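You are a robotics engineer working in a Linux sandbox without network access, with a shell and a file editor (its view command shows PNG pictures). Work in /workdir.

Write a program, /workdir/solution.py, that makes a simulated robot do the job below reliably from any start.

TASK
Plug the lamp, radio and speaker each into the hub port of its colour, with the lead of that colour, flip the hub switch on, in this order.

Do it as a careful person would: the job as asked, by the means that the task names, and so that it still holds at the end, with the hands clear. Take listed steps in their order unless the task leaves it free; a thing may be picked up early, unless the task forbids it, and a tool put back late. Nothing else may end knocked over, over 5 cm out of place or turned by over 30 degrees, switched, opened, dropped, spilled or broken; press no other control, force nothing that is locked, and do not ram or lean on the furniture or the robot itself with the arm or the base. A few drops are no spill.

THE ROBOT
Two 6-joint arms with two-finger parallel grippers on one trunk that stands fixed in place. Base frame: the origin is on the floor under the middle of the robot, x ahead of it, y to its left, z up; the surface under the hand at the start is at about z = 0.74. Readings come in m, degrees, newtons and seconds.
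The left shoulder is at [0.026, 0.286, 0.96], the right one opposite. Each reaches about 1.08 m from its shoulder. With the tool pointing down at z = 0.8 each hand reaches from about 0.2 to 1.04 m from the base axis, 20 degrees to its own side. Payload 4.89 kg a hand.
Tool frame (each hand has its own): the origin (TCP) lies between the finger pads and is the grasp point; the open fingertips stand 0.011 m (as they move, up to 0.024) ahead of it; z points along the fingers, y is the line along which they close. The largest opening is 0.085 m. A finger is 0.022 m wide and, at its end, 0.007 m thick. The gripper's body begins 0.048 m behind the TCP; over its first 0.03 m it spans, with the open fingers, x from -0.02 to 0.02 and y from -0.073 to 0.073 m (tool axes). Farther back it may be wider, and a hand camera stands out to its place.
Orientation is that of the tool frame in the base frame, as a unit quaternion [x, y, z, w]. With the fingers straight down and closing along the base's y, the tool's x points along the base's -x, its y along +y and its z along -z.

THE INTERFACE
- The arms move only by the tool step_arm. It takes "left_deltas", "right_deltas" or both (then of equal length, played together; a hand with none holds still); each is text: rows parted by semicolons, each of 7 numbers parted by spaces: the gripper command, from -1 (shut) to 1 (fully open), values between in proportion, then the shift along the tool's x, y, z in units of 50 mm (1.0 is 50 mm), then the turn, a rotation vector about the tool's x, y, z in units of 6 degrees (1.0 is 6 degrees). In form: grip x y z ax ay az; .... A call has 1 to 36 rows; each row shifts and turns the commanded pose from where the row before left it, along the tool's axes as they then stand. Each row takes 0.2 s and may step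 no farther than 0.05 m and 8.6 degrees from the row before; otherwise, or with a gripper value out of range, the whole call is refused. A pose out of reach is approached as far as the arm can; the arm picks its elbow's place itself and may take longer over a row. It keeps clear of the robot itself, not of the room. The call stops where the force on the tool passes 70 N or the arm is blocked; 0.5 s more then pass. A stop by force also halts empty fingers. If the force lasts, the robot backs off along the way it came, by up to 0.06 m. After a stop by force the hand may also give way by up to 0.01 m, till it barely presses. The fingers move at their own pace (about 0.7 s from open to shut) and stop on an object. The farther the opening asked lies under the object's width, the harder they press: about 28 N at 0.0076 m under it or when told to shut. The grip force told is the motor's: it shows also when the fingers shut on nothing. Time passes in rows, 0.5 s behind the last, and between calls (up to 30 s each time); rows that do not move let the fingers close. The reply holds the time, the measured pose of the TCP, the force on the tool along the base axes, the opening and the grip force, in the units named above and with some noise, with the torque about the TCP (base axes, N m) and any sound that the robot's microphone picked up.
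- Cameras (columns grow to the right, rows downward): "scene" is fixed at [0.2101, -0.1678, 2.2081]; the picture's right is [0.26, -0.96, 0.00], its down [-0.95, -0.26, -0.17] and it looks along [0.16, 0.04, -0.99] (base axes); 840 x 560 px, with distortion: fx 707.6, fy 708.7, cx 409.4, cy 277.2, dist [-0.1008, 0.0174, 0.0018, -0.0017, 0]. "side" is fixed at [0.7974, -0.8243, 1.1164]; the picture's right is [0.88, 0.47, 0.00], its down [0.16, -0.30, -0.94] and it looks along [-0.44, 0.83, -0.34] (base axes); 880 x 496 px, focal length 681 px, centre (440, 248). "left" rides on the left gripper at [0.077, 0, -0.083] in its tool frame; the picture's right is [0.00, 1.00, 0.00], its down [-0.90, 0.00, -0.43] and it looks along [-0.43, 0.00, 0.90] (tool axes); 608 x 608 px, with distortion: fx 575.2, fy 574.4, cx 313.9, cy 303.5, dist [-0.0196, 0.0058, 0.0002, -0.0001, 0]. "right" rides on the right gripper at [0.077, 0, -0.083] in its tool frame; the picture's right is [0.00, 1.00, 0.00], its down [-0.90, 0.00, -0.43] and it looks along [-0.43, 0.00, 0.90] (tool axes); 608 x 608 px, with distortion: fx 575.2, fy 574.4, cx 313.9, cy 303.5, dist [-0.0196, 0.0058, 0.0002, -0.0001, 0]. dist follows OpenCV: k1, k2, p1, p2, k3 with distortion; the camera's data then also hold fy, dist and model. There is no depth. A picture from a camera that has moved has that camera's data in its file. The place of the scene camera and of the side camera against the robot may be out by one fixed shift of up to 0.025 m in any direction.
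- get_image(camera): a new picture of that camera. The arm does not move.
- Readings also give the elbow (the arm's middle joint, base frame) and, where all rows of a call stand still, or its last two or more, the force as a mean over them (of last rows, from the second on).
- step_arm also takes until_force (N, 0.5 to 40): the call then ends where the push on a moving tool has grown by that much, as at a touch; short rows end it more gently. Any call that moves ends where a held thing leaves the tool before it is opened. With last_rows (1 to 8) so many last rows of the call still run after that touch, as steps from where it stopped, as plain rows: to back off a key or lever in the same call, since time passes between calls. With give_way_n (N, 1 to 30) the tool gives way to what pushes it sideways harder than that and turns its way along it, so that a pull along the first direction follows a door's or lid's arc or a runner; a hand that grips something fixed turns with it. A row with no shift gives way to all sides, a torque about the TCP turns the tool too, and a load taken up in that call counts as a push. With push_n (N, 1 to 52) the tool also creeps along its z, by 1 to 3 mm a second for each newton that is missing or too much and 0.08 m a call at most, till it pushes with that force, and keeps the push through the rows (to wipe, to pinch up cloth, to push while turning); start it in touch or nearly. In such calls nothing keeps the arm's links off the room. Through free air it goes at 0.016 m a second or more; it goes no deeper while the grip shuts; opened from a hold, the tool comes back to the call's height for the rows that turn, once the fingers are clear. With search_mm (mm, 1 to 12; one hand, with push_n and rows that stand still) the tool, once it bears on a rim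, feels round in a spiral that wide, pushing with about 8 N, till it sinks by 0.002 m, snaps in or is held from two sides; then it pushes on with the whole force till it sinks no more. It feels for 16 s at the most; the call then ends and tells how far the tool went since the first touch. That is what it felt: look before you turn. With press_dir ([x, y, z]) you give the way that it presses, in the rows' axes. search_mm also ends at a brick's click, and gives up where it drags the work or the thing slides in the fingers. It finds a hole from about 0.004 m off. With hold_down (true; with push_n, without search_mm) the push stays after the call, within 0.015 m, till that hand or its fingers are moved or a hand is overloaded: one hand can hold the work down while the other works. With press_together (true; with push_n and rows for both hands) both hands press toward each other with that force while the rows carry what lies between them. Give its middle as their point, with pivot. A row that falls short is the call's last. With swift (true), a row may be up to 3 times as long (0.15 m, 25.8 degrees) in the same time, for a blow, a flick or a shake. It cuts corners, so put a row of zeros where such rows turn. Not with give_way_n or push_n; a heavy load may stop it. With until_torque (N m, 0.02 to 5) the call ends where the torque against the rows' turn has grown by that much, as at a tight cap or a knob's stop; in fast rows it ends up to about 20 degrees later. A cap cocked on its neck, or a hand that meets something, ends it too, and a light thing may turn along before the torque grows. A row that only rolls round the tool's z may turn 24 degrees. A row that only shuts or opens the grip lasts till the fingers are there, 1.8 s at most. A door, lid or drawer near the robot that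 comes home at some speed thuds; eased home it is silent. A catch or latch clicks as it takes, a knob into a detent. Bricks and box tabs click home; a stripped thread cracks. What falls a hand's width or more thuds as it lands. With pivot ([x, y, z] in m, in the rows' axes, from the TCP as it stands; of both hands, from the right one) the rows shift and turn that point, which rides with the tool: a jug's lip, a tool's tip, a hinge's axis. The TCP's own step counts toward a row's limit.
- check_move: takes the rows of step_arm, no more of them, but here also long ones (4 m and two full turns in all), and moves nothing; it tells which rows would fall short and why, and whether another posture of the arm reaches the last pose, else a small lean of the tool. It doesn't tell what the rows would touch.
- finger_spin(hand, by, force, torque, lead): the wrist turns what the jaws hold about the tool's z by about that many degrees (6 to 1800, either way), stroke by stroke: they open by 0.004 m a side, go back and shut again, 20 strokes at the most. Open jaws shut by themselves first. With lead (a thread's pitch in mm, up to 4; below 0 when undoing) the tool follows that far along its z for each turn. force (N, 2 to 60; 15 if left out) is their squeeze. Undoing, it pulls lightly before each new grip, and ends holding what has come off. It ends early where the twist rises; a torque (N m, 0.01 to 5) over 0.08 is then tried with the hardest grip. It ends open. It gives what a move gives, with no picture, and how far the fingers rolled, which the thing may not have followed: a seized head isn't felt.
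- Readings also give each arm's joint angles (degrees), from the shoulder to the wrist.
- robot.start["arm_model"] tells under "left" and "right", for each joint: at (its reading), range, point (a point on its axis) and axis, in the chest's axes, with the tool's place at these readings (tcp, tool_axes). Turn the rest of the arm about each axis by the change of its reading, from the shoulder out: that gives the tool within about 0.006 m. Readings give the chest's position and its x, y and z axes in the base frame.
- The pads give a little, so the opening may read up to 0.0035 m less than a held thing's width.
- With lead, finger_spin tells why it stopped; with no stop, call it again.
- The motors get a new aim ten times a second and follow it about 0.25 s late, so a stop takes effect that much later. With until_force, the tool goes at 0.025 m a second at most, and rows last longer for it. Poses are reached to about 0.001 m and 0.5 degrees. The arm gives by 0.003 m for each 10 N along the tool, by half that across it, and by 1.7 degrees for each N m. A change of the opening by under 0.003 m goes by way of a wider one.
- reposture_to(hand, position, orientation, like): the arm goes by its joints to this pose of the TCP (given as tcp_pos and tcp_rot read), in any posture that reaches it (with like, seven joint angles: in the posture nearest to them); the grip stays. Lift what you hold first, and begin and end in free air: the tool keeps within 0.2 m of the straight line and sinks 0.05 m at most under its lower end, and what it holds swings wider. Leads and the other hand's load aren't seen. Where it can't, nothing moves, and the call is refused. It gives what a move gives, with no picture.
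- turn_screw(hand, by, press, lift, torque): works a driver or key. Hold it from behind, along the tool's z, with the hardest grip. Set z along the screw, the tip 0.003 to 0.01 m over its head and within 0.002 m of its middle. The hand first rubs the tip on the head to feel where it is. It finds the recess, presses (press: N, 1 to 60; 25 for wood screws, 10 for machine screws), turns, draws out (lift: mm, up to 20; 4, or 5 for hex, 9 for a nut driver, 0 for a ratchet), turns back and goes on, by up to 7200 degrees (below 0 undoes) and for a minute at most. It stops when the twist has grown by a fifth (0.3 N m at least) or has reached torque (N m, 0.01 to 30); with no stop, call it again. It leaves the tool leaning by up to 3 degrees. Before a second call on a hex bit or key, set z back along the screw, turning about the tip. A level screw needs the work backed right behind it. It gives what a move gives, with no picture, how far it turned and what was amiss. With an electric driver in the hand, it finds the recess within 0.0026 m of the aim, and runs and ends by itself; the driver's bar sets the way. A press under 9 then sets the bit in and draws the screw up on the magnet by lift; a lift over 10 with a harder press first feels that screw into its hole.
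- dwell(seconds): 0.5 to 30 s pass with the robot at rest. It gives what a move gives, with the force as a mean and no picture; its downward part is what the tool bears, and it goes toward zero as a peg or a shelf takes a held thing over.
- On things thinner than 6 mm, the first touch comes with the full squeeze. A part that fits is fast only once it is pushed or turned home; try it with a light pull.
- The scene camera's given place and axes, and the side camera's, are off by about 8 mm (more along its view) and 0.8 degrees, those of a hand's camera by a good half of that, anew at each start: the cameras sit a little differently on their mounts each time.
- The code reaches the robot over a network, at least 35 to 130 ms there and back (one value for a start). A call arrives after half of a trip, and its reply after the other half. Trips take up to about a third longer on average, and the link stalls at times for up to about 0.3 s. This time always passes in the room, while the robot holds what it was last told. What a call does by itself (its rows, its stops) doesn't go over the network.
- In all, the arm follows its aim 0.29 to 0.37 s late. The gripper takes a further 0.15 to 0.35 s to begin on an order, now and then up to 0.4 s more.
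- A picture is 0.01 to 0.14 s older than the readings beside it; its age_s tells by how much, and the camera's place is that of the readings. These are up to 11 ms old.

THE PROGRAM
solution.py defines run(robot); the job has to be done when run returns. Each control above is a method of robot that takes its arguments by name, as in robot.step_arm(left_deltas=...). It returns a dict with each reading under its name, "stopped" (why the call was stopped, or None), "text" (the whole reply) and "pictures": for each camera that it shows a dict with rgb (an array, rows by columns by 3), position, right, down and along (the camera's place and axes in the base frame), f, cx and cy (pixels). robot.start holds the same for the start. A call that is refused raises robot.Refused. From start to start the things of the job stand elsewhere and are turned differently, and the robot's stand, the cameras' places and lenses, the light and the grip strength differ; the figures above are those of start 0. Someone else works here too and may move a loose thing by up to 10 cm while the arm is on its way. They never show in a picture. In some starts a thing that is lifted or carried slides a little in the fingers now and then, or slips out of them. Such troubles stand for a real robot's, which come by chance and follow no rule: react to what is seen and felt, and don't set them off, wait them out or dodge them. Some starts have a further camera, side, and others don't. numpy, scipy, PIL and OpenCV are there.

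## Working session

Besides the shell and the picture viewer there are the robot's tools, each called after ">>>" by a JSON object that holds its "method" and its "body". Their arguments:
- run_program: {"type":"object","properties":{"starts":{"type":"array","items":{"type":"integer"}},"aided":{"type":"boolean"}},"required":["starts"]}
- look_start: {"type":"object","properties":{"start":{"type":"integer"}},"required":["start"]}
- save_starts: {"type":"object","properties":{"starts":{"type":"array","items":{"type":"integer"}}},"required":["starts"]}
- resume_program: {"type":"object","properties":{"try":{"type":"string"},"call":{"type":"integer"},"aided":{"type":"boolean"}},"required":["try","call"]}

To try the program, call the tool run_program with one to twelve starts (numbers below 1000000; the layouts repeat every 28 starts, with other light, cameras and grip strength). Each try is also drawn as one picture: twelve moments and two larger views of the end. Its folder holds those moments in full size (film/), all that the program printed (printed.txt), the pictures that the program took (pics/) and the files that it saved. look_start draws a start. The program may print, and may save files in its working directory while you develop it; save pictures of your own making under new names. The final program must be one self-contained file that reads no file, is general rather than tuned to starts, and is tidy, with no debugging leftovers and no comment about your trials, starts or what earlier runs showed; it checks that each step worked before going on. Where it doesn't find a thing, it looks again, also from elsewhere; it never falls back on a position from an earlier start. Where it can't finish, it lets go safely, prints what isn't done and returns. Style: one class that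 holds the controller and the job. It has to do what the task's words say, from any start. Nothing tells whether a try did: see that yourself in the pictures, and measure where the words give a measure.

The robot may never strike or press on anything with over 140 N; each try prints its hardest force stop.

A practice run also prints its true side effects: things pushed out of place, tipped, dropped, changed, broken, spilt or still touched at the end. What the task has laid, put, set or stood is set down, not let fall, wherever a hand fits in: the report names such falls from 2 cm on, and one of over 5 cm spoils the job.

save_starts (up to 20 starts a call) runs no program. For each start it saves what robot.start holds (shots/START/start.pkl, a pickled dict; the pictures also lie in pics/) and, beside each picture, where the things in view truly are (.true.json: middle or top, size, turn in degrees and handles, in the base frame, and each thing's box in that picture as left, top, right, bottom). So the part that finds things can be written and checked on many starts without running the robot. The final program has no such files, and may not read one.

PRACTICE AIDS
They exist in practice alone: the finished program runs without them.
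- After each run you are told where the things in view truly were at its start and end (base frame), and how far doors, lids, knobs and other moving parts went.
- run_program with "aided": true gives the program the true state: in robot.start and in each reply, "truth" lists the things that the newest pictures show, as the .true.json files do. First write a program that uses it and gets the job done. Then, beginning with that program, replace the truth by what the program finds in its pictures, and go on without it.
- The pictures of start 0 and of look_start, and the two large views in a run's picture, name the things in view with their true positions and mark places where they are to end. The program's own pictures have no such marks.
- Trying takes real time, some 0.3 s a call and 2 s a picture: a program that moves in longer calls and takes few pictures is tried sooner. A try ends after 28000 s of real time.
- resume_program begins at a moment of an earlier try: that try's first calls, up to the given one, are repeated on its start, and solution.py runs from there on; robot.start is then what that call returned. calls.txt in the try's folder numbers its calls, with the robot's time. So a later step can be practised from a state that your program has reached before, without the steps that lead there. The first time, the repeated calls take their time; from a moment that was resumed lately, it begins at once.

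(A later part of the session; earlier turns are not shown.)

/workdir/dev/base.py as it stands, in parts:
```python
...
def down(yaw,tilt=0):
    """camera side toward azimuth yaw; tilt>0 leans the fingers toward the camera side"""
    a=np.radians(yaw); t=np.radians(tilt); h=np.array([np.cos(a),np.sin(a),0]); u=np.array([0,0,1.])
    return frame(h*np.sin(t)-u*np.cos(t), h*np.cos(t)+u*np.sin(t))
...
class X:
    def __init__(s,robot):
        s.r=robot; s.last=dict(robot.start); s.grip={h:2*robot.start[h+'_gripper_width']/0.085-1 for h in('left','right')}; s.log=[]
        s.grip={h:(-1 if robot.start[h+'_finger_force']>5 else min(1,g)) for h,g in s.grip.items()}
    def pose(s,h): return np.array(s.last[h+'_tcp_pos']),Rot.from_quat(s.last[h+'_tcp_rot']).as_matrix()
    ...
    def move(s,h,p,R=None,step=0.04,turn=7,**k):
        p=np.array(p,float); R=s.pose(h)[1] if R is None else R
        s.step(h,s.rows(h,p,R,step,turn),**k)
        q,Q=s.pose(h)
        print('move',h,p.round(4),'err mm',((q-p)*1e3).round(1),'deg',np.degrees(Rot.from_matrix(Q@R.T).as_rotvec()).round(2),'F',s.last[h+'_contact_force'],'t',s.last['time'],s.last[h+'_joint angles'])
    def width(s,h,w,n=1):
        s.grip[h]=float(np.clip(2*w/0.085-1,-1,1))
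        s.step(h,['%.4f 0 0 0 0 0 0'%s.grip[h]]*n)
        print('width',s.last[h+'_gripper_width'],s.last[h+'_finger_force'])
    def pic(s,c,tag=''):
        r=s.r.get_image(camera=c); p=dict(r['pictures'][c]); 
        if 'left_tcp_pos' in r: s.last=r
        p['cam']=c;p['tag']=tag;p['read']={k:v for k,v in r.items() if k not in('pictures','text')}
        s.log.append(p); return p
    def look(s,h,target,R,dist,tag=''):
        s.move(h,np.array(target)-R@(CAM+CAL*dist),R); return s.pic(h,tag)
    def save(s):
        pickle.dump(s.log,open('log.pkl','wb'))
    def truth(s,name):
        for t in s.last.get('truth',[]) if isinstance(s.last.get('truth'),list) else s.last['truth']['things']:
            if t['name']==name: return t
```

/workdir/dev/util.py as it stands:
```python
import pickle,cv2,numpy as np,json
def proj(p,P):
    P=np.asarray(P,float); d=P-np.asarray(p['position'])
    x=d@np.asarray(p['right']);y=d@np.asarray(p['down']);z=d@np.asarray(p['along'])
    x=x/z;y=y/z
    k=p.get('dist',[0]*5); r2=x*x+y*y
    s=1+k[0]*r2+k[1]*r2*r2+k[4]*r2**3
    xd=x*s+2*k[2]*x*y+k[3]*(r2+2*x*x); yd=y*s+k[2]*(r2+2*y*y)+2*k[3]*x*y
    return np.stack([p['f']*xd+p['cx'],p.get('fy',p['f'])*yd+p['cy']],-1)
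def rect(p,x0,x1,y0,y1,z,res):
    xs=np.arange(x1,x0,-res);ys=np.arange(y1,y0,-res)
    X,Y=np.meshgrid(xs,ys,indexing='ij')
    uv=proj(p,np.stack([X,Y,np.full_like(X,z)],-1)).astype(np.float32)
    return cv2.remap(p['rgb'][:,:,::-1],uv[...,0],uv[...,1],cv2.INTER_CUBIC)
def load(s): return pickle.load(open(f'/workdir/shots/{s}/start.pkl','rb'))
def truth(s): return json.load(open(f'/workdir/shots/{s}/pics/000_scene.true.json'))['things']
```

>>> {"method": "run_program", "body": {"starts": [0], "aided": true}}

```text
start 0: the program ran to its end; ended at 27 s after 21 calls; force stops 0; side effects: none; picture: runs/004_start0/film.png
truly, at the start (base frame, m): short red lead middle [0.514, -0.132, 0.742]; red lead usb-a plug middle [0.509, 0.063, 0.744], turned -179.0 degrees; red lead usb-c plug middle [0.518, -0.324, 0.743], turned 1.0 degrees; short yellow lead middle [0.61, -0.125, 0.742]; yellow lead usb-a plug middle [0.58, 0.069, 0.744], turned -171.0 degrees; yellow lead usb-c plug middle [0.64, -0.314, 0.743], turned 9.0 degrees; short blue lead middle [0.448, 0.008, 0.742]; blue lead usb-a plug middle [0.48, 0.201, 0.744], turned 171.0 degrees; blue lead usb-c plug middle [0.417, -0.181, 0.743], turned -9.0 degrees; hub switch middle [0.645, -0.06, 0.772], turned to -12.0 degrees (shut -12.0, open 12.0); green cell middle [0.513, -0.41, 0.761], turned -90.0 degrees; green cell middle [0.558, -0.41, 0.761], turned 90.0 degrees; green cell middle [0.603, -0.41, 0.761], turned 90.0 degrees; red lamp middle [0.636, 0.179, 0.77], turned -100.0 degrees; cell rest middle [0.58, -0.41, 0.75], turned -90.0 degrees; green cell middle [0.648, -0.41, 0.761], turned -90.0 degrees
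truly, at the end (base frame, m): short red lead middle [0.514, -0.132, 0.742]; red lead usb-a plug middle [0.509, 0.063, 0.744], turned -179.0 degrees; red lead usb-c plug middle [0.518, -0.324, 0.743], turned 1.0 degrees; short yellow lead middle [0.61, -0.125, 0.742]; yellow lead usb-a plug middle [0.58, 0.069, 0.744], turned -171.0 degrees; yellow lead usb-c plug middle [0.64, -0.314, 0.743], turned 9.0 degrees; short blue lead middle [0.448, 0.008, 0.742]; blue lead usb-a plug middle [0.48, 0.201, 0.744], turned 171.0 degrees; blue lead usb-c plug middle [0.417, -0.181, 0.743], turned -9.0 degrees; hub switch middle [0.645, -0.06, 0.772], turned to -12.0 degrees (shut -12.0, open 12.0); yellow radio middle [0.751, -0.051, 0.766], turned -59.0 degrees; blue speaker middle [0.729, -0.184, 0.769], turned -81.0 degrees; red lamp middle [0.636, 0.179, 0.77], turned -100.0 degrees; green cell middle [0.513, -0.41, 0.761], turned -90.0 degrees; green cell middle [0.558, -0.41, 0.761], turned 90.0 degrees; green cell middle [0.648, -0.41, 0.761], turned -90.0 degrees
truly, parts that move: hub switch turns from -12 (shut) to 12 (open) degrees: -12 at the start, -12 to -12 on the way, -12 at the end
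nger_force: 0.0
right_joint angles: [-17.1, -17.1, 0.0, 110.6, 93.6, 89.9, -17.1]
right_elbow: [-0.0594, -0.3796, 1.3652]
right joints allow a turn about the tool's z of: [190.0, -150.0]
chest position: [0.0003, 0.0001, 0.9599]
chest axes: [[1.0, -0.0001, -0.0001], [0.0001, 1.0, 0.0001], [0.0001, -0.0001, 1.0]] ['stopped', 'text', 'time', 'left_tcp_pos', 'left_tcp_rot', 'left_contact_force', 'left_ft_torque', 'left_gripper_width', 'left_finger_force', 'left_joint angles', 'left_elbow', 'right_tcp_pos', 'right_tcp_rot', 'right_contact_force', 'right_ft_torque', 'right_gripper_width', 'right_finger_force', 'right_joint angles', 'right_elbow', "right joints allow a turn about the tool's z of", 'chest position', 'chest axes', 'truth', 'pictures'] [] 1.6746807098388672
move left [0.5955 0.02   0.8544] err mm [ 1.3 -0.1  0.4] deg [ 0.02  0.18 -0.11] F [-0.2, -0.8, 0.0] t 3.6 [29.5, 30.7, 0.0, 106.5, 159.2, 101.9, 27.0]
time: 3.6
left_tcp_pos: [0.5968, 0.0199, 0.8548]
left_tcp_rot: [0.001, 0.977, 0.0, 0.215]
left_contact_force: [-0.2, -0.8, 0.0]
left_ft_torque: [0.01, 0.0, -0.04]
left_gripper_width: 0.0851
left_finge 3.8767635822296143
move left [0.6487 0.02   0.8404] err mm [-0.6 -0.5 -0.4] deg [-0.   -0.11  0.11] F [-0.3, -1.0, 0.7] t 5.1 [23.4, 38.9, 0.0, 83.3, 122.3, 90.0, 23.5]
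move left [0.6668 0.02   0.837 ] err mm [-1.1  0.5  0.1] deg [-0.34 -0.07  0.04] F [-0.5, 0.2, -1.2] t 6.5 [20.9, 46.8, 0.0, 66.7, 99.6, 84.5, 20.2]
move left [0.6404 0.028  0.8675] err mm [ 0.6 -0.1 -0.3] deg [ 0.26 -0.02 -0.16] F [-0.4, 1.1, -0.4] t 9.0 [23.1, 35.8, 0.0, 84.0, 119.8, 90.3, -37.1]
move left [0.6482 0.0287 0.8675] err mm [-0.1 -0.2  0.1] deg [ 0.23 -0.12  0.21] F [0.1, -0.5, -1.0] t 11.4 [22.8, 36.4, 0.0, 83.0, 119.4, 90.2, -87.0]
move left [0.6404 0.012  0.8675] err mm [-0.3  0.2  0.1] deg [-0.16  0.04  0.  ] F [0.3, 0.6, -0.5] t 17.1 [24.1, 36.7, 0.0, 82.4, 119.1, 89.8, 84.1]
move left [0.6482 0.0113 0.8675] err mm [-0.3 -0.1  0.5] deg [-0.25  0.04 -0.05] F [-0.2, -0.9, -0.3] t 19.5 [24.0, 37.5, 0.0, 81.1, 118.6, 89.8, 134.0]
move left [0.6154 0.179  0.8674] err mm [0.8 0.7 0.4] deg [0.32 0.19 0.17] F [-0.2, -0.5, 0.4] t 23.4 [12.4, 21.9, 0.0, 116.2, 157.5, 94.4, 11.7]
move left [0.5294 0.07   0.8124] err mm [-2.   0.1 -0.5] deg [-0.05 -0.04 -0.36] F [-0.1, -0.7, -0.9] t 25.0 [27.3, 27.2, 0.0, 120.0, 165.2, 98.9, 25.6]
move left [ 0.6437 -0.06    0.8404] err mm [3.  0.8 0.9] deg [0.11 0.11 0.11] F [-0.3, -0.5, -1.1] t 26.9 [29.0, 44.5, 0.0, 72.9, 117.2, 90.0, 29.1]
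```

```bash
cd /workdir; ls runs/004_start0 runs/004_start0/*/; cat runs/004_start0/calls.txt | cut -c1-150 | head -5; head -c 600 runs/004_start0/printed.txt; cat > dev/mont.py <<'E'
import sys,pickle,cv2,numpy as np,glob
def mont(ims,cols=3,size=None):
    if size: ims=[cv2.resize(i,(int(i.shape[1]*size/i.shape[0]),size),interpolation=cv2.INTER_AREA) for i in ims]
    H=max(i.shape[0] for i in ims);W=max(i.shape[1] for i in ims)
    ims=[np.pad(i,((0,H-i.shape[0]),(0,W-i.shape[1]),(0,0))) for i in ims]
    while len(ims)%cols: ims.append(ims[0]*0)
    return np.vstack([np.hstack(ims[i:i+cols]) for i in range(0,len(ims),cols)])
if __name__=='__main__':
    run=glob.glob(f'/workdir/runs/{int(sys.argv[1]):03d}_*')[0]
    L=pickle.load(open(run+'/log.pkl','rb'))
    idx=eval(sys.argv[2]) if len(sys.argv)>2 and sys.argv[2]!='all' else range(len(L))
    ims=[]
    for i in idx:
        im=L[i]['rgb'][:,:,::-1].copy(); cv2.putText(im,f"{i} {L[i]['cam']} {L[i]['tag']}",(5,25),0,0.8,(0,255,255),2); ims.append(im)
    cv2.imwrite('/workdir/v/a.png',mont(ims,int(sys.argv[3]) if len(sys.argv)>3 else 3,int(sys.argv[4]) if len(sys.argv)>4 else None))
E
python3 dev/mont.py 4 '[0,1,2,3,5,7,8,9,6]'
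```

```text
runs/004_start0:
calls.txt
film
film.png
log.pkl
pics
printed.txt
solution.py

runs/004_start0/film/:
00_0s.png
01_0s.png
02_5s.png
03_5s.png
04_11s.png
05_11s.png
06_17s.png
07_17s.png
08_23s.png
09_23s.png
10_27s.png
11_27s.png

runs/004_start0/pics/:
000_left.json
000_left.png
000_right.json
000_right.png
000_scene.json
000_scene.png
000_side.json
000_side.png
003_left.json
003_left.png
006_left.json
006_left.png
008_left.json
008_left.png
010_left.json
010_left.png
013_left.json
013_left.png
016_left.json
016_left.png
018_left.json
018_left.png
021_left.json
021_left.png
023_left.json
023_left.png
025_left.json
025_left.png
1 1.5 s step_arm
2 3.6 s step_arm
3 3.6 s get_image
4 5.1 s step_arm
5 5.2 s get_image
<class 'list'> [{'name': 'short red lead', 'centre': [0.514, -0.132, 0.742], 'corners': [[0.51, 0.045, 0.744], [0.518, -0.31, 0.743], [0.518, -0.31, 0.743], [0.51, 0.045, 0.744]], 'top_z': 0.744}, {'name': 'red lead usb-a plug', 'centre': [0.509, 0.063, 0.744], 'size': [0.016, 0.008, 0.036], 'yaw': -179.0, 'tilt':
move right [ 0.45 -0.4   1.1 ] err mm [-0.1  0.9  0.1] deg [ 0.11 -0.11  0.  ] F [0.1, -0.4, 0.7] t 1.5 [-17.1, -17.1, 0.0, 110.6, 93.6, 89.9, -17.1]
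time: 1.5
left_tcp_pos: [0.5371, 0.1602, 1.0545]
left_tcp_rot: [0.0, 1.0, 0.0, 0.0]
left_contact_force: [0.8, -0.7, 0.1]
left_ft_torqu
```

View /workdir/v/a.png

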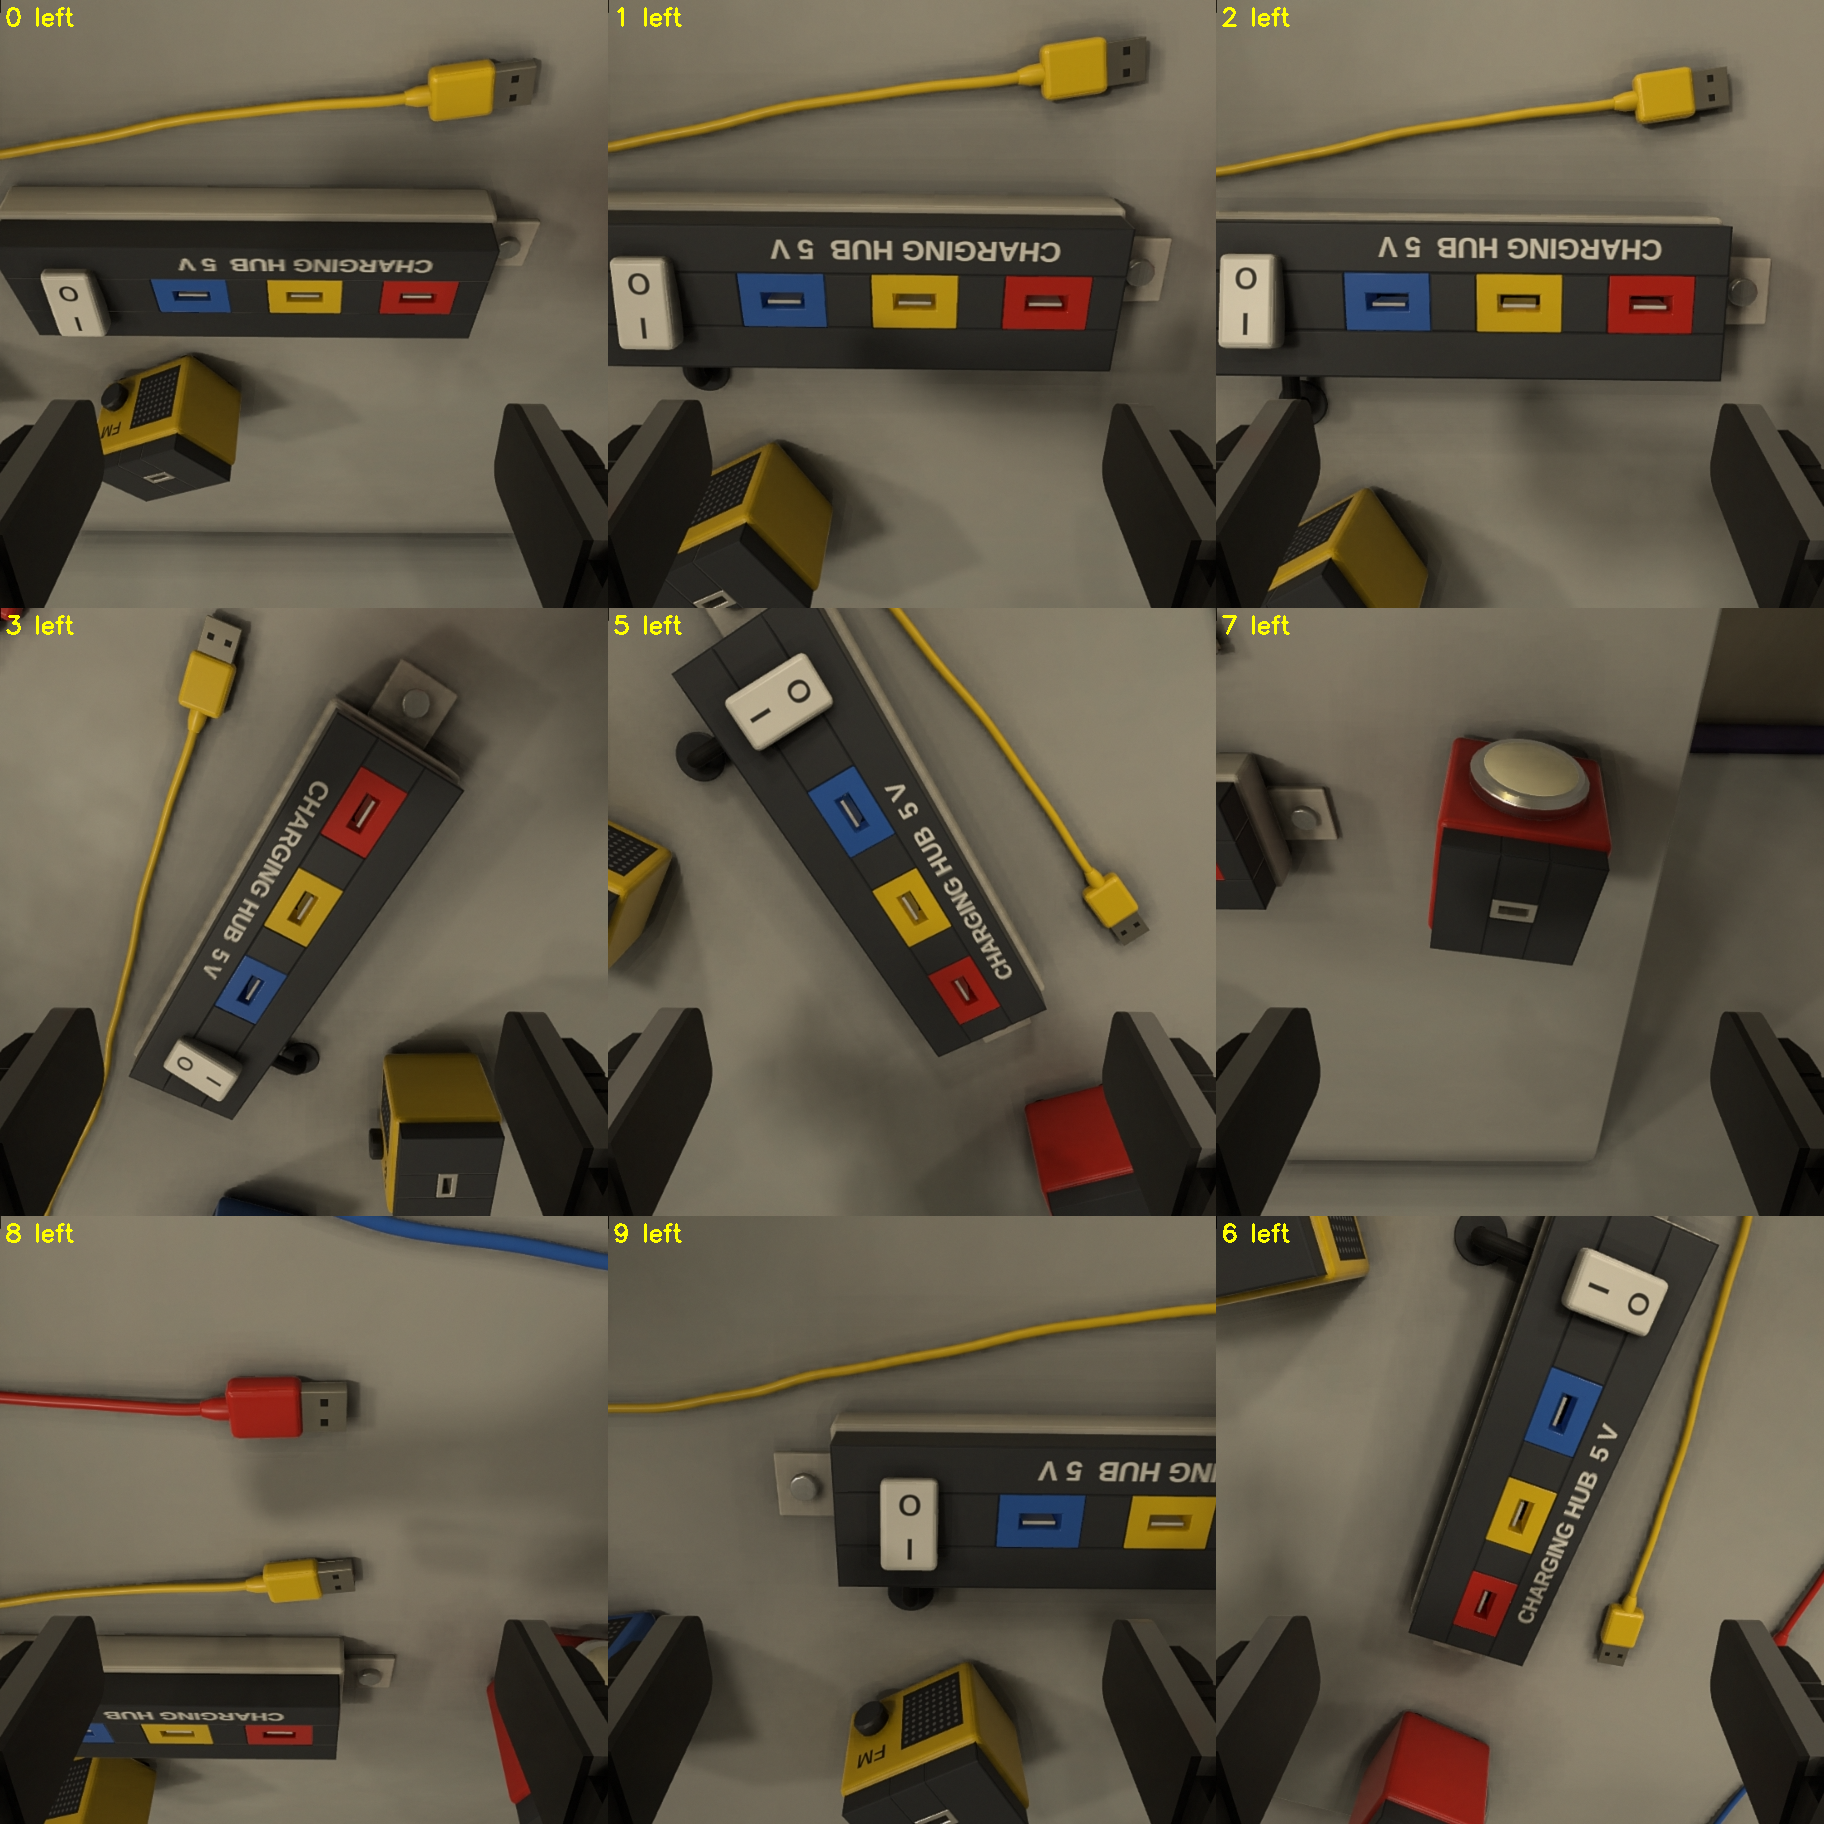

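```bash
cd /workdir/dev; cat > t2.py <<'E'
from util import *
from mont import mont
from scipy.spatial.transform import Rotation as Rot
from scipy.optimize import least_squares
from scipy.ndimage import map_coordinates
L=pickle.load(open('../runs/004_start0/log.pkl','rb'))
def masks(rgb):
    h=cv2.cvtColor(rgb,cv2.COLOR_RGB2HSV).astype(int);H,S,V=h[...,0],h[...,1],h[...,2]
    return [((H<8)|(H>172))&(S>130)&(V>50),(H>17)&(H<30)&(S>150)&(V>70),(H>98)&(H<120)&(S>100)&(V>40)]
def quad(rgb,m,guess):
    n,lab,st,ce=cv2.connectedComponentsWithStats(m.astype(np.uint8))
    k=[i for i in range(1,n) if st[i,4]>500]
    if not k: return
    i=min(k,key=lambda i:np.linalg.norm(ce[i]-guess.mean(0)))
    if np.linalg.norm(ce[i]-guess.mean(0))>40: return
    c=cv2.findContours((lab==i).astype(np.uint8),cv2.RETR_EXTERNAL,cv2.CHAIN_APPROX_NONE)[0][0]
    q=cv2.approxPolyDP(cv2.convexHull(c),5,True)[:,0].astype(float)
    if len(q)!=4: return
    g=guess-guess.mean(0)+q.mean(0)
    q=np.array([q[np.argmin(np.linalg.norm(q-x,axis=1))] for x in g])
    f=rgb.astype(float); lines=[]
    for a,b in zip(q,np.roll(q,-1,0)):
        t=(b-a)/np.linalg.norm(b-a); nn=np.array([t[1],-t[0]]); nn*=np.sign(nn@(a-q.mean(0)))
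        P=a+np.linspace(.15,.85,20)[:,None]*(b-a); s=np.arange(-4,4.01,.25)
        G=P[:,None]+s[None,:,None]*nn
        v=np.stack([map_coordinates(f[...,c],[G[...,1],G[...,0]],order=1) for c in range(3)],-1)
        i0=v[:,:4].mean(1,keepdims=True);o=v[:,-4:].mean(1,keepdims=True)
        al=((v-o)*(i0-o)).sum(-1)/((i0-o)**2).sum(-1)
        e=-4.125+al.sum(1)*.25
        E=P+e[:,None]*nn; m0=E.mean(0); d=np.linalg.svd(E-m0)[2][1]; lines.append([*d,-d@m0])
    out=[]
    for i in range(4):
        x=np.cross(lines[i-1],lines[i]); out.append(x[:2]/x[2])
    return np.array(out)
SG=np.array([[1,1],[1,-1],[-1,-1],[-1,1]])
def corners(h,k):
    x,y,z,yaw,a,b,pitch=h
    l=SG*[a/2,b/2]+[0,(1-k)*pitch]; c,s=np.cos(yaw),np.sin(yaw)
    return np.stack([x+c*l[:,0]-s*l[:,1],y+s*l[:,0]+c*l[:,1],np.full(4,z)],1)
h0=[0.645,0.02,0.77,0,0.018,0.026,0.04]
obs=[]
for i in (0,1,2,3,4,5,6,9):
    p=L[i]
    for k,m in enumerate(masks(p['rgb'])):
        q=quad(p['rgb'],m,proj(p,corners(h0,k)))
        if q is not None and q.min()>5 and q.max()<600: obs.append((i,k,q))
    r=p['read'];R=Rot.from_quat(r['left_tcp_rot']).as_matrix()
    print(i,(R.T@(p['position']-r['left_tcp_pos'])).round(4),(R.T@p['along']).round(4),(R.T@p['right']).round(4),p['age_s'])
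print([(i,k) for i,k,q in obs])
def cam(p,c):
    A=np.stack([p['right'],p['down'],p['along']],1); q=dict(p)
    q['position']=p['position']+A@c[:3]; A=A@Rot.from_rotvec(c[3:6]).as_matrix()
    q['right'],q['down'],q['along']=A.T
    if len(c)>6: q['f']=p['f']*(1+c[6]);q['fy']=p['fy']*(1+c[6])
    return q
def res(v): return np.concatenate([(proj(cam(L[i],v[7:]),corners(v[:7],k))-q).ravel() for i,k,q in obs])
for n in (6,7):
    s=least_squares(res,h0+[0]*n,x_scale=1e-3)
    print(s.x.round(5),np.degrees(s.x[10:13]),np.sqrt(np.mean(s.fun**2)))
    print([(i,k,r.reshape(4,2).mean(0).round(1).tolist()) for (i,k,q),r in zip(obs,s.fun.reshape(-1,8))])
s=least_squares(res,h0+[0]*6,x_scale=1e-3)
c=s.x[7:]
x,y,z=s.x[:3]
ims=[rect(cam(L[i],c),x-.012,x+.012,y-.056,y+.056,z,0.0001) for i in (2,1,0)]
ims+=[np.hstack([rect(cam(L[8],c),.497,.521,.035,.091,.748,0.0001),rect(cam(L[7],c),.624,.648,.151,.207,.8,0.0001)])]
cv2.imwrite('../v/a.png',mont(ims,1))
E
python3 t2.py
```

```text
Traceback (most recent call last):
  File "/workdir/dev/t2.py", line 47, in <module>
    r=p['read'];R=Rot.from_quat(r['left_tcp_rot']).as_matrix()
                                ~^^^^^^^^^^^^^^^^
KeyError: 'left_tcp_rot'
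```

View /workdir/v/a.png

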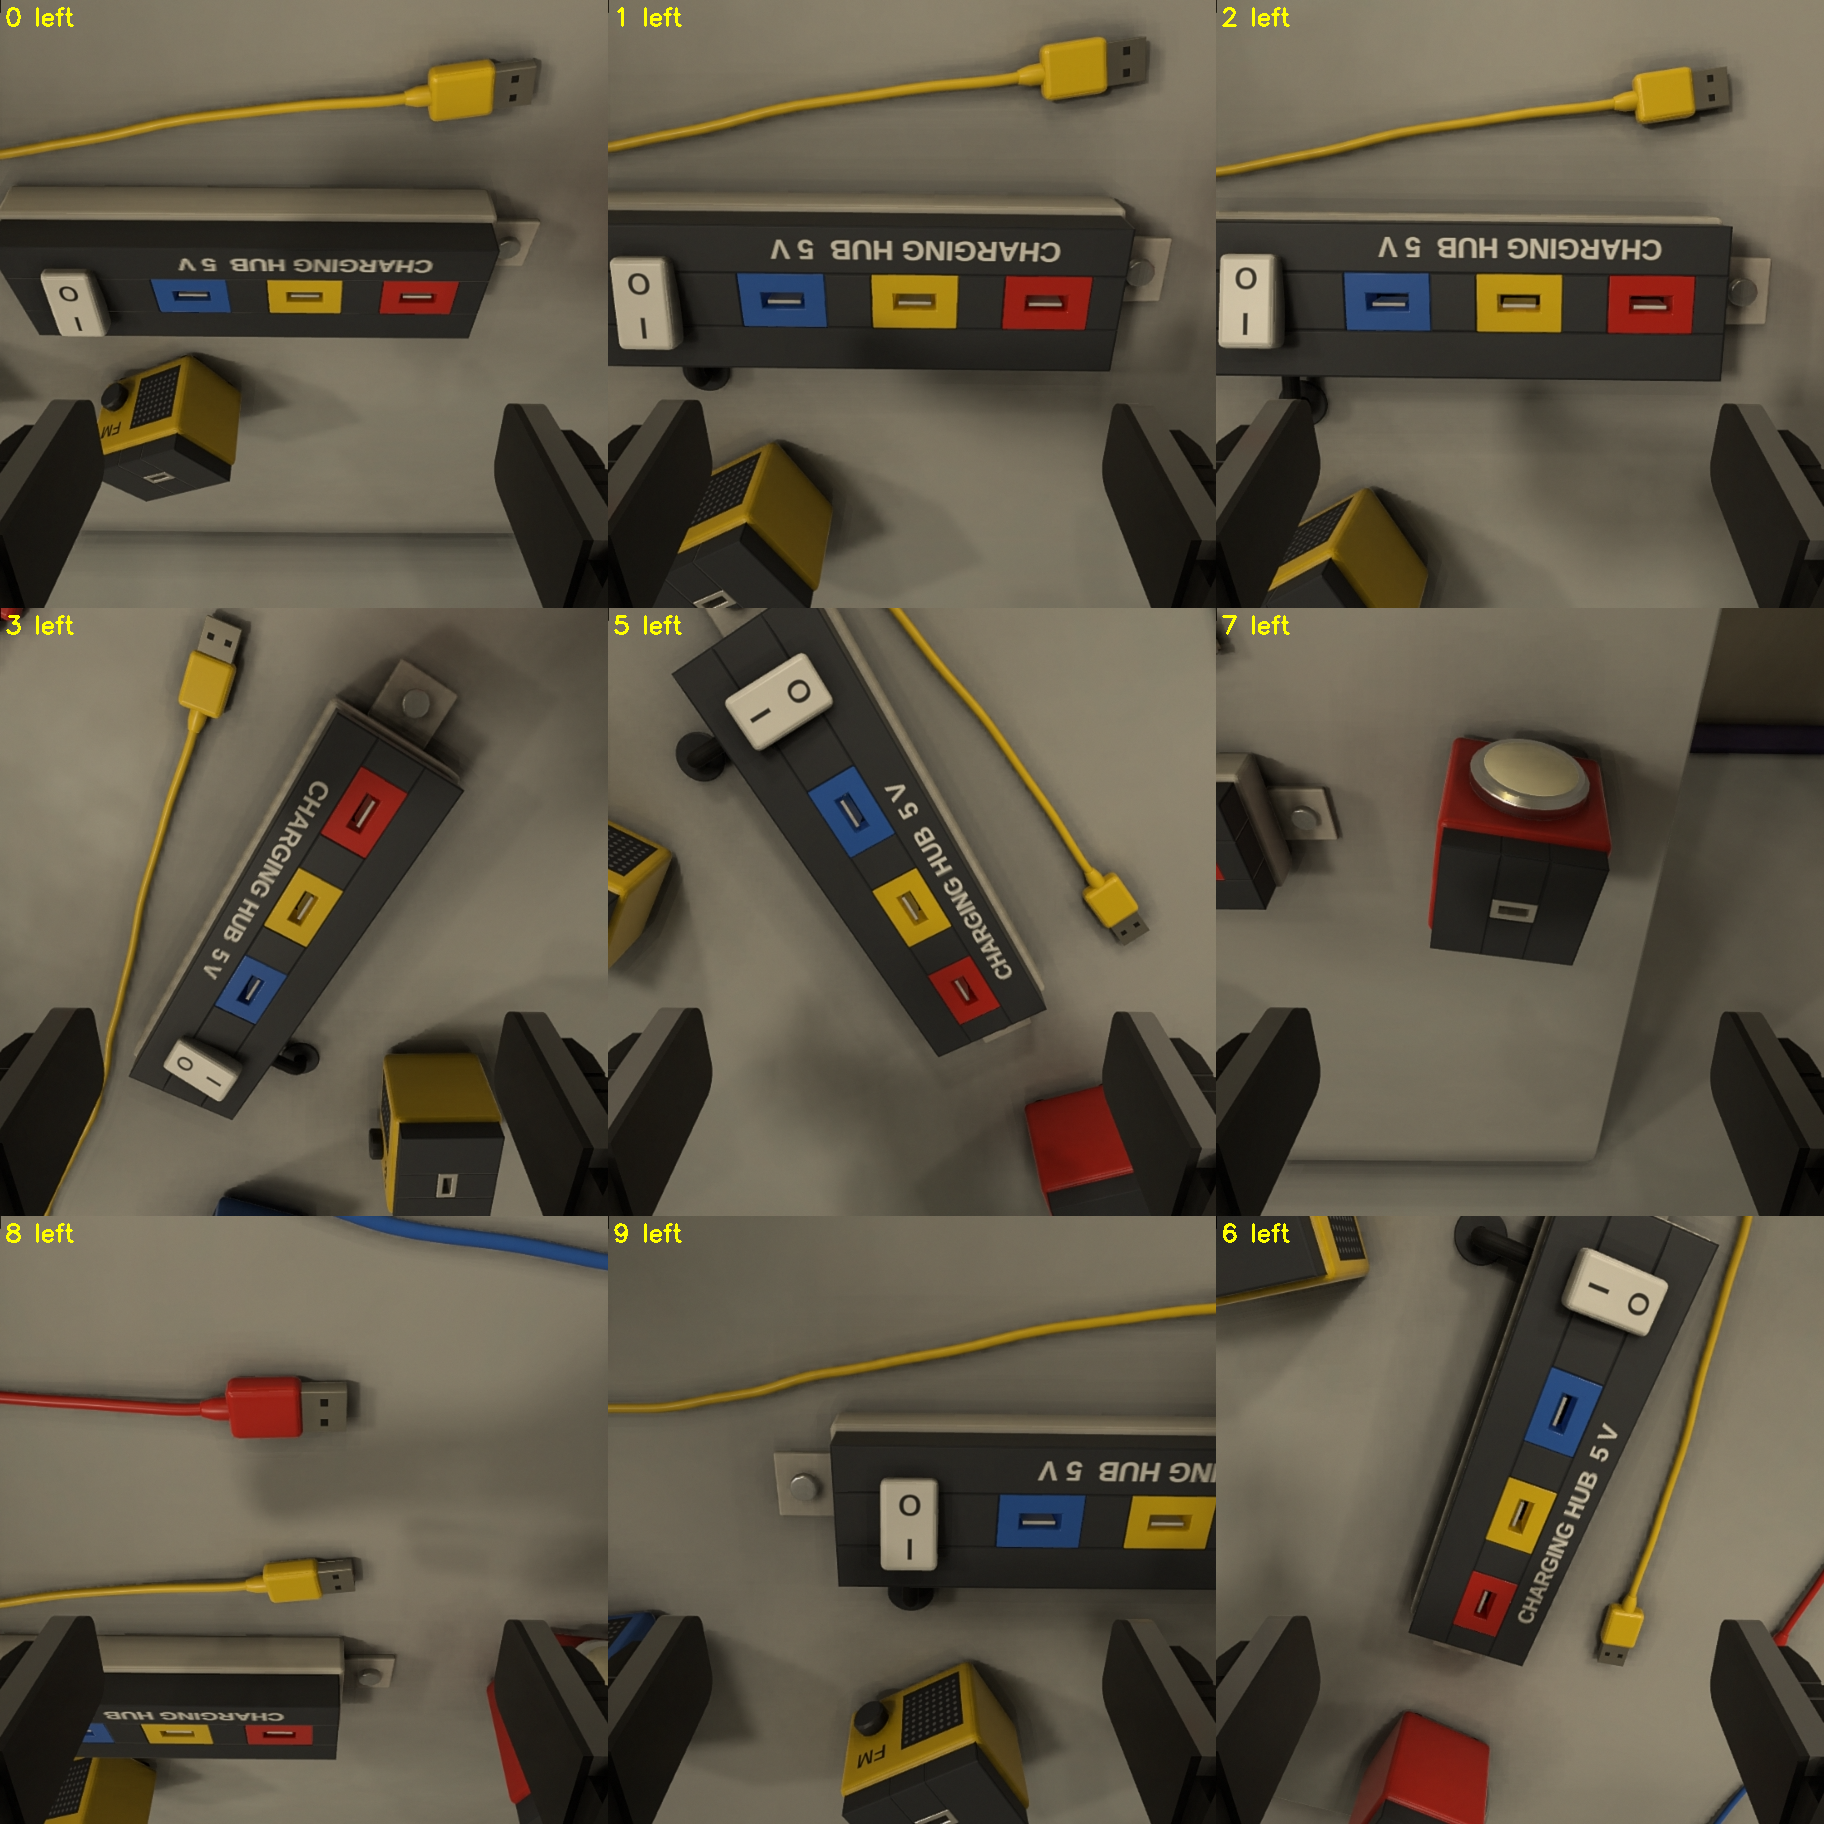

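```bash
cd /workdir/dev; rm ../v/a.png; python3 - <<'E'
s=open('t2.py').read()
a=s.index("    r=p['read']");b=s.index("print([(i,k) for")
open('t2.py','w').write(s[:a]+"print({k:str(v)[:50] for k,v in L[0]['read'].items()},[p['age_s'] for p in L])\n"+s[b:])
E
python3 t2.py
```

```text
{'stopped': 'None', 'taken': '', 'truth': "[{'name': 'short red lead', 'centre': [0.514, -0.1"} [0.115, 0.12, 0.124, 0.137, 0.117, 0.125, 0.128, 0.129, 0.11, 0.107]
[(0, 0), (0, 1), (0, 2), (1, 0), (1, 1), (1, 2), (2, 0), (2, 1), (2, 2), (3, 0), (3, 1), (3, 2), (4, 0), (5, 0), (5, 1), (5, 2), (6, 0), (6, 1), (6, 2), (9, 2)]
[ 6.4519e-01  1.9530e-02  7.7006e-01 -9.2000e-04  1.7510e-02  2.5440e-02
  3.9810e-02  1.5600e-03  4.6000e-04 -3.0100e-03 -3.1600e-03  7.3100e-03
 -6.7500e-03] [-0.18077596  0.41903411 -0.38660535] 0.38914085459899544
[(0, 0, [0.5, -0.4]), (0, 1, [0.6, -0.3]), (0, 2, [0.4, -0.2]), (1, 0, [0.0, 0.1]), (1, 1, [-0.1, 0.2]), (1, 2, [-0.6, 0.1]), (2, 0, [-0.0, -0.4]), (2, 1, [-0.0, -0.4]), (2, 2, [0.1, -0.2]), (3, 0, [0.3, 0.2]), (3, 1, [0.3, -0.0]), (3, 2, [0.3, -0.1]), (4, 0, [-0.2, 0.9]), (5, 0, [-0.5, -0.1]), (5, 1, [-0.4, -0.0]), (5, 2, [-0.4, -0.0]), (6, 0, [-0.1, 0.3]), (6, 1, [-0.0, 0.2]), (6, 2, [0.0, 0.1]), (9, 2, [-0.1, 0.1])]
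[ 6.4519e-01  1.9530e-02  7.7012e-01 -1.0800e-03  1.7510e-02  2.5430e-02
  3.9790e-02  1.6000e-03  2.9000e-04 -5.1200e-03 -4.1800e-03  6.9900e-03
 -6.6100e-03  1.1520e-02] [-0.23963735  0.40065926 -0.37844211] 0.3846936437097305
[(0, 0, [0.6, -0.4]), (0, 1, [0.6, -0.3]), (0, 2, [0.3, -0.2]), (1, 0, [-0.1, 0.2]), (1, 1, [-0.1, 0.2]), (1, 2, [-0.5, 0.2]), (2, 0, [-0.1, -0.4]), (2, 1, [-0.0, -0.4]), (2, 2, [0.2, -0.2]), (3, 0, [0.3, 0.1]), (3, 1, [0.3, -0.1]), (3, 2, [0.2, -0.1]), (4, 0, [-0.2, 0.9]), (5, 0, [-0.4, -0.1]), (5, 1, [-0.4, -0.1]), (5, 2, [-0.4, -0.1]), (6, 0, [-0.1, 0.4]), (6, 1, [-0.0, 0.1]), (6, 2, [0.0, 0.1]), (9, 2, [-0.0, 0.1])]
```

View /workdir/v/a.png

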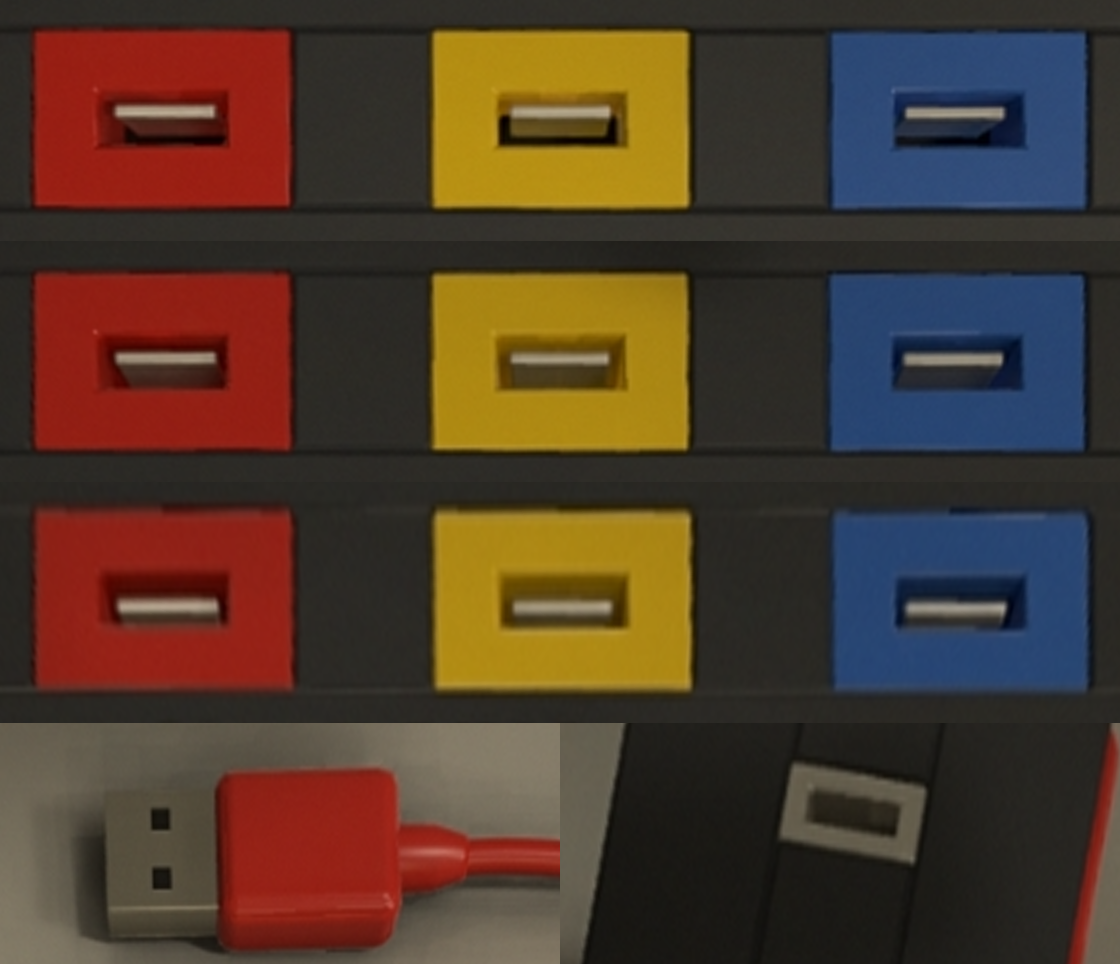

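```bash
cd /workdir; python3 - <<'E'
s=open('dev/base.py').read()
s=s.replace("p['read']={k:v for k,v in r.items() if k not in('pictures','text')}","p['read']={k:v for k,v in s.last.items() if k not in('pictures','text')};p['truth']=r.get('truth');s.tr=r.get('truth')")
s=s.replace("""        for t in s.last.get('truth',[]) if isinstance(s.last.get('truth'),list) else s.last['truth']['things']:""","""        for t in s.tr:""")
s=s.replace("s.log=[]\n","s.log=[]; s.tr=robot.start.get('truth')\n")
s=s.replace("print('move',h,p.round(4),'err mm',((q-p)*1e3).round(1),'deg',np.degrees(Rot.from_matrix(Q@R.T).as_rotvec()).round(2),'F',s.last[h+'_contact_force'],'t',s.last['time'],s.last[h+'_joint angles'])","print('mv',h[0],p.round(3),'e',((q-p)*1e3).round(1),np.degrees(Rot.from_matrix(Q@R.T).magnitude()).round(1),'F',s.last[h+'_contact_force'],[int(a) for a in s.last[h+'_joint angles']])")
open('dev/base.py','w').write(s)
E
cat > dev/e2.py <<'E'
def run(robot):
    x=X(robot)
    try: go(x)
    finally: x.save()
def go(x):
    x.move('right',[0.45,-0.4,1.1])
    a=np.array([0.509,0.063,0.744])
    x.width('left',0.035)
    R=down(91,45)
    body=a+[0,-0.002,0]
    # lowest pad corner about 1.5 mm over the table
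    tcp=body+[0,-0.010,0]; tcp[2]=0.74+0.0015+(0.024+0.011)*0.707
    x.move('left',tcp+[0,0,0.1],R)
    x.move('left',tcp+[0,0,0.015],R); x.pic('left'); 
    x.move('left',tcp+[0,0,-0.012],R,step=0.004,until_force=3); print(x.last['text'][:300])
    p,_=x.pose('left'); x.move('left',p+[0,0,0.002],R); x.pic('left')
    x.width('left',0.0); x.pic('left'); x.pic('side')
    x.move('left',tcp+[0,0,0.1],R); x.pic('left'); x.pic('side')
    x.move('left',[0.5,0.05,0.92],down(0,-45)); x.pic('left'); x.pic('side')
    p,R=x.pose('left'); tip=p+[0,0,-0.025]
    x.look('right',tip,down(90,60),0.2)
    x.pic('scene')
    x.move('left',[0.5,0.05,0.92],down(-90,45)); x.pic('left'); x.pic('right');x.pic('side')
E
cat dev/base.py dev/e2.py > solution.py
```

```text
(no output)
```

>>> {"method": "run_program", "body": {"starts": [0], "aided": true}}

```text
start 0: the program ran to its end; ended at 24 s after 24 calls; force stops 0; side effects: ch red a is still touched; picture: runs/005_start0/film.png
truly, at the start (base frame, m): short red lead middle [0.514, -0.132, 0.742]; red lead usb-a plug middle [0.509, 0.063, 0.744], turned -179.0 degrees; red lead usb-c plug middle [0.518, -0.324, 0.743], turned 1.0 degrees; short yellow lead middle [0.61, -0.125, 0.742]; yellow lead usb-a plug middle [0.58, 0.069, 0.744], turned -171.0 degrees; yellow lead usb-c plug middle [0.64, -0.314, 0.743], turned 9.0 degrees; short blue lead middle [0.448, 0.008, 0.742]; blue lead usb-a plug middle [0.48, 0.201, 0.744], turned 171.0 degrees; blue lead usb-c plug middle [0.417, -0.181, 0.743], turned -9.0 degrees; hub switch middle [0.645, -0.06, 0.772], turned to -12.0 degrees (shut -12.0, open 12.0); green cell middle [0.513, -0.41, 0.761], turned -90.0 degrees; green cell middle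 [0.558, -0.41, 0.761], turned 90.0 degrees; green cell middle [0.603, -0.41, 0.761], turned 90.0 degrees; red lamp middle [0.636, 0.179, 0.77], turned -100.0 degrees; cell rest middle [0.58, -0.41, 0.75], turned -90.0 degrees; green cell middle [0.648, -0.41, 0.761], turned -90.0 degrees
truly, at the end (base frame, m): short red lead middle [0.471, -0.046, 0.822]; red lead usb-a plug middle [0.479, 0.05, 0.903], turned 80.0 degrees; red lead usb-c plug middle [0.499, -0.202, 0.743], turned 13.0 degrees; short yellow lead middle [0.61, -0.125, 0.742]; yellow lead usb-a plug middle [0.58, 0.069, 0.744], turned -171.0 degrees; yellow lead usb-c plug middle [0.64, -0.314, 0.743], turned 9.0 degrees; short blue lead middle [0.448, 0.008, 0.742]; blue lead usb-a plug middle [0.48, 0.201, 0.744], turned 171.0 degrees; blue lead usb-c plug middle [0.417, -0.181, 0.743], turned -9.0 degrees; hub switch middle [0.645, -0.06, 0.772], turned to -12.0 degrees (shut -12.0, open 12.0); red lamp middle [0.636, 0.179, 0.77], turned -100.0 degrees; yellow radio middle [0.751, -0.051, 0.766], turned -59.0 degrees; blue speaker middle [0.729, -0.184, 0.769], turned -81.0 degrees; green cell middle [0.513, -0.41, 0.761], turned -90.0 degrees; green cell middle [0.558, -0.41, 0.761], turned 90.0 degrees; green cell middle [0.603, -0.41, 0.761], turned 90.0 degrees
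truly, parts that move: hub switch turns from -12 (shut) to 12 (open) degrees: -12 at the start, -12 to -12 on the way, -12 at the end
mv r [ 0.45 -0.4   1.1 ] e [-0.4  0.5 -0.1] 0.2 F [0.1, -0.4, 0.6] [-17, -17, 0, 110, 93, 89, -17]
width 0.0356 0.0
mv l [0.509 0.051 0.866] e [-0.1  0.4 -0.5] 0.2 F [0.9, -1.5, 0.5] [39, 39, 0, 81, 87, 122, -40]
mv l [0.509 0.051 0.781] e [ 1.  -0.6  0.4] 0.2 F [0.1, -0.6, 0.3] [39, 45, 0, 83, 96, 122, -40]
STOP stopped in row 7 (left hand): the force on the tool changed by as much as was asked; the commanded pose now lies on the row's line, as far along as the tool got
mv l [0.509 0.051 0.754] e [-0.6 -0.4  9.8] 0.1 F [0.0, -0.5, 1.7] [39, 47, 0, 84, 98, 122, -39]
time: 10.0
left_tcp_pos: [0.5084, 0.0506, 0.764]
left_tcp_rot: [0.648, 0.659, 0.269, -0.272]
left_contact_force: [0.0, -0.5, 1.7]
left_ft_torque: [-0.01, 0.04, 0.04]
left_gripper_width: 0.0356
left_finger_force: 0.1
left_joint angles: [39.2, 47.3, 0.0, 84.0, 98.6, 122.8, -39.9]
left_elbow: [0.2975, 
mv l [0.508 0.051 0.766] e [0.  0.2 0.1] 0.2 F [0.0, -0.2, -0.1] [39, 47, 0, 84, 98, 122, -40]
width 0.0158 28.0
mv l [0.509 0.051 0.866] e [ 1.6 -0.5 -1.6] 0.4 F [0.5, -0.3, 0.4] [39, 39, 0, 80, 87, 122, -39]
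mv l [0.5  0.05 0.92] e [-2.3  0.3  1.4] 0.4 F [0.0, 0.4, -0.7] [20, 37, 0, 72, 67, 75, -165]
mv r [ 0.498 -0.029  0.953] e [ 0.8  0.3 -0.4] 0.3 F [1.1, -0.7, 0.0] [6, 16, 0, 126, 153, 30, 102]
mv l [0.5  0.05 0.92] e [-2.4 -0.1  1. ] 103.4 F [0.0, 0.4, 0.1] [21, 31, 0, 80, 79, 77, -175]
```

```bash
cd /workdir; python3 dev/mont.py 5 '[1,2,4,6,8,11]' 3; cp v/a.png v/b.png;  python3 dev/mont.py 5 '[3,5,7,12]' 2 400
```

```text
(no output)
```

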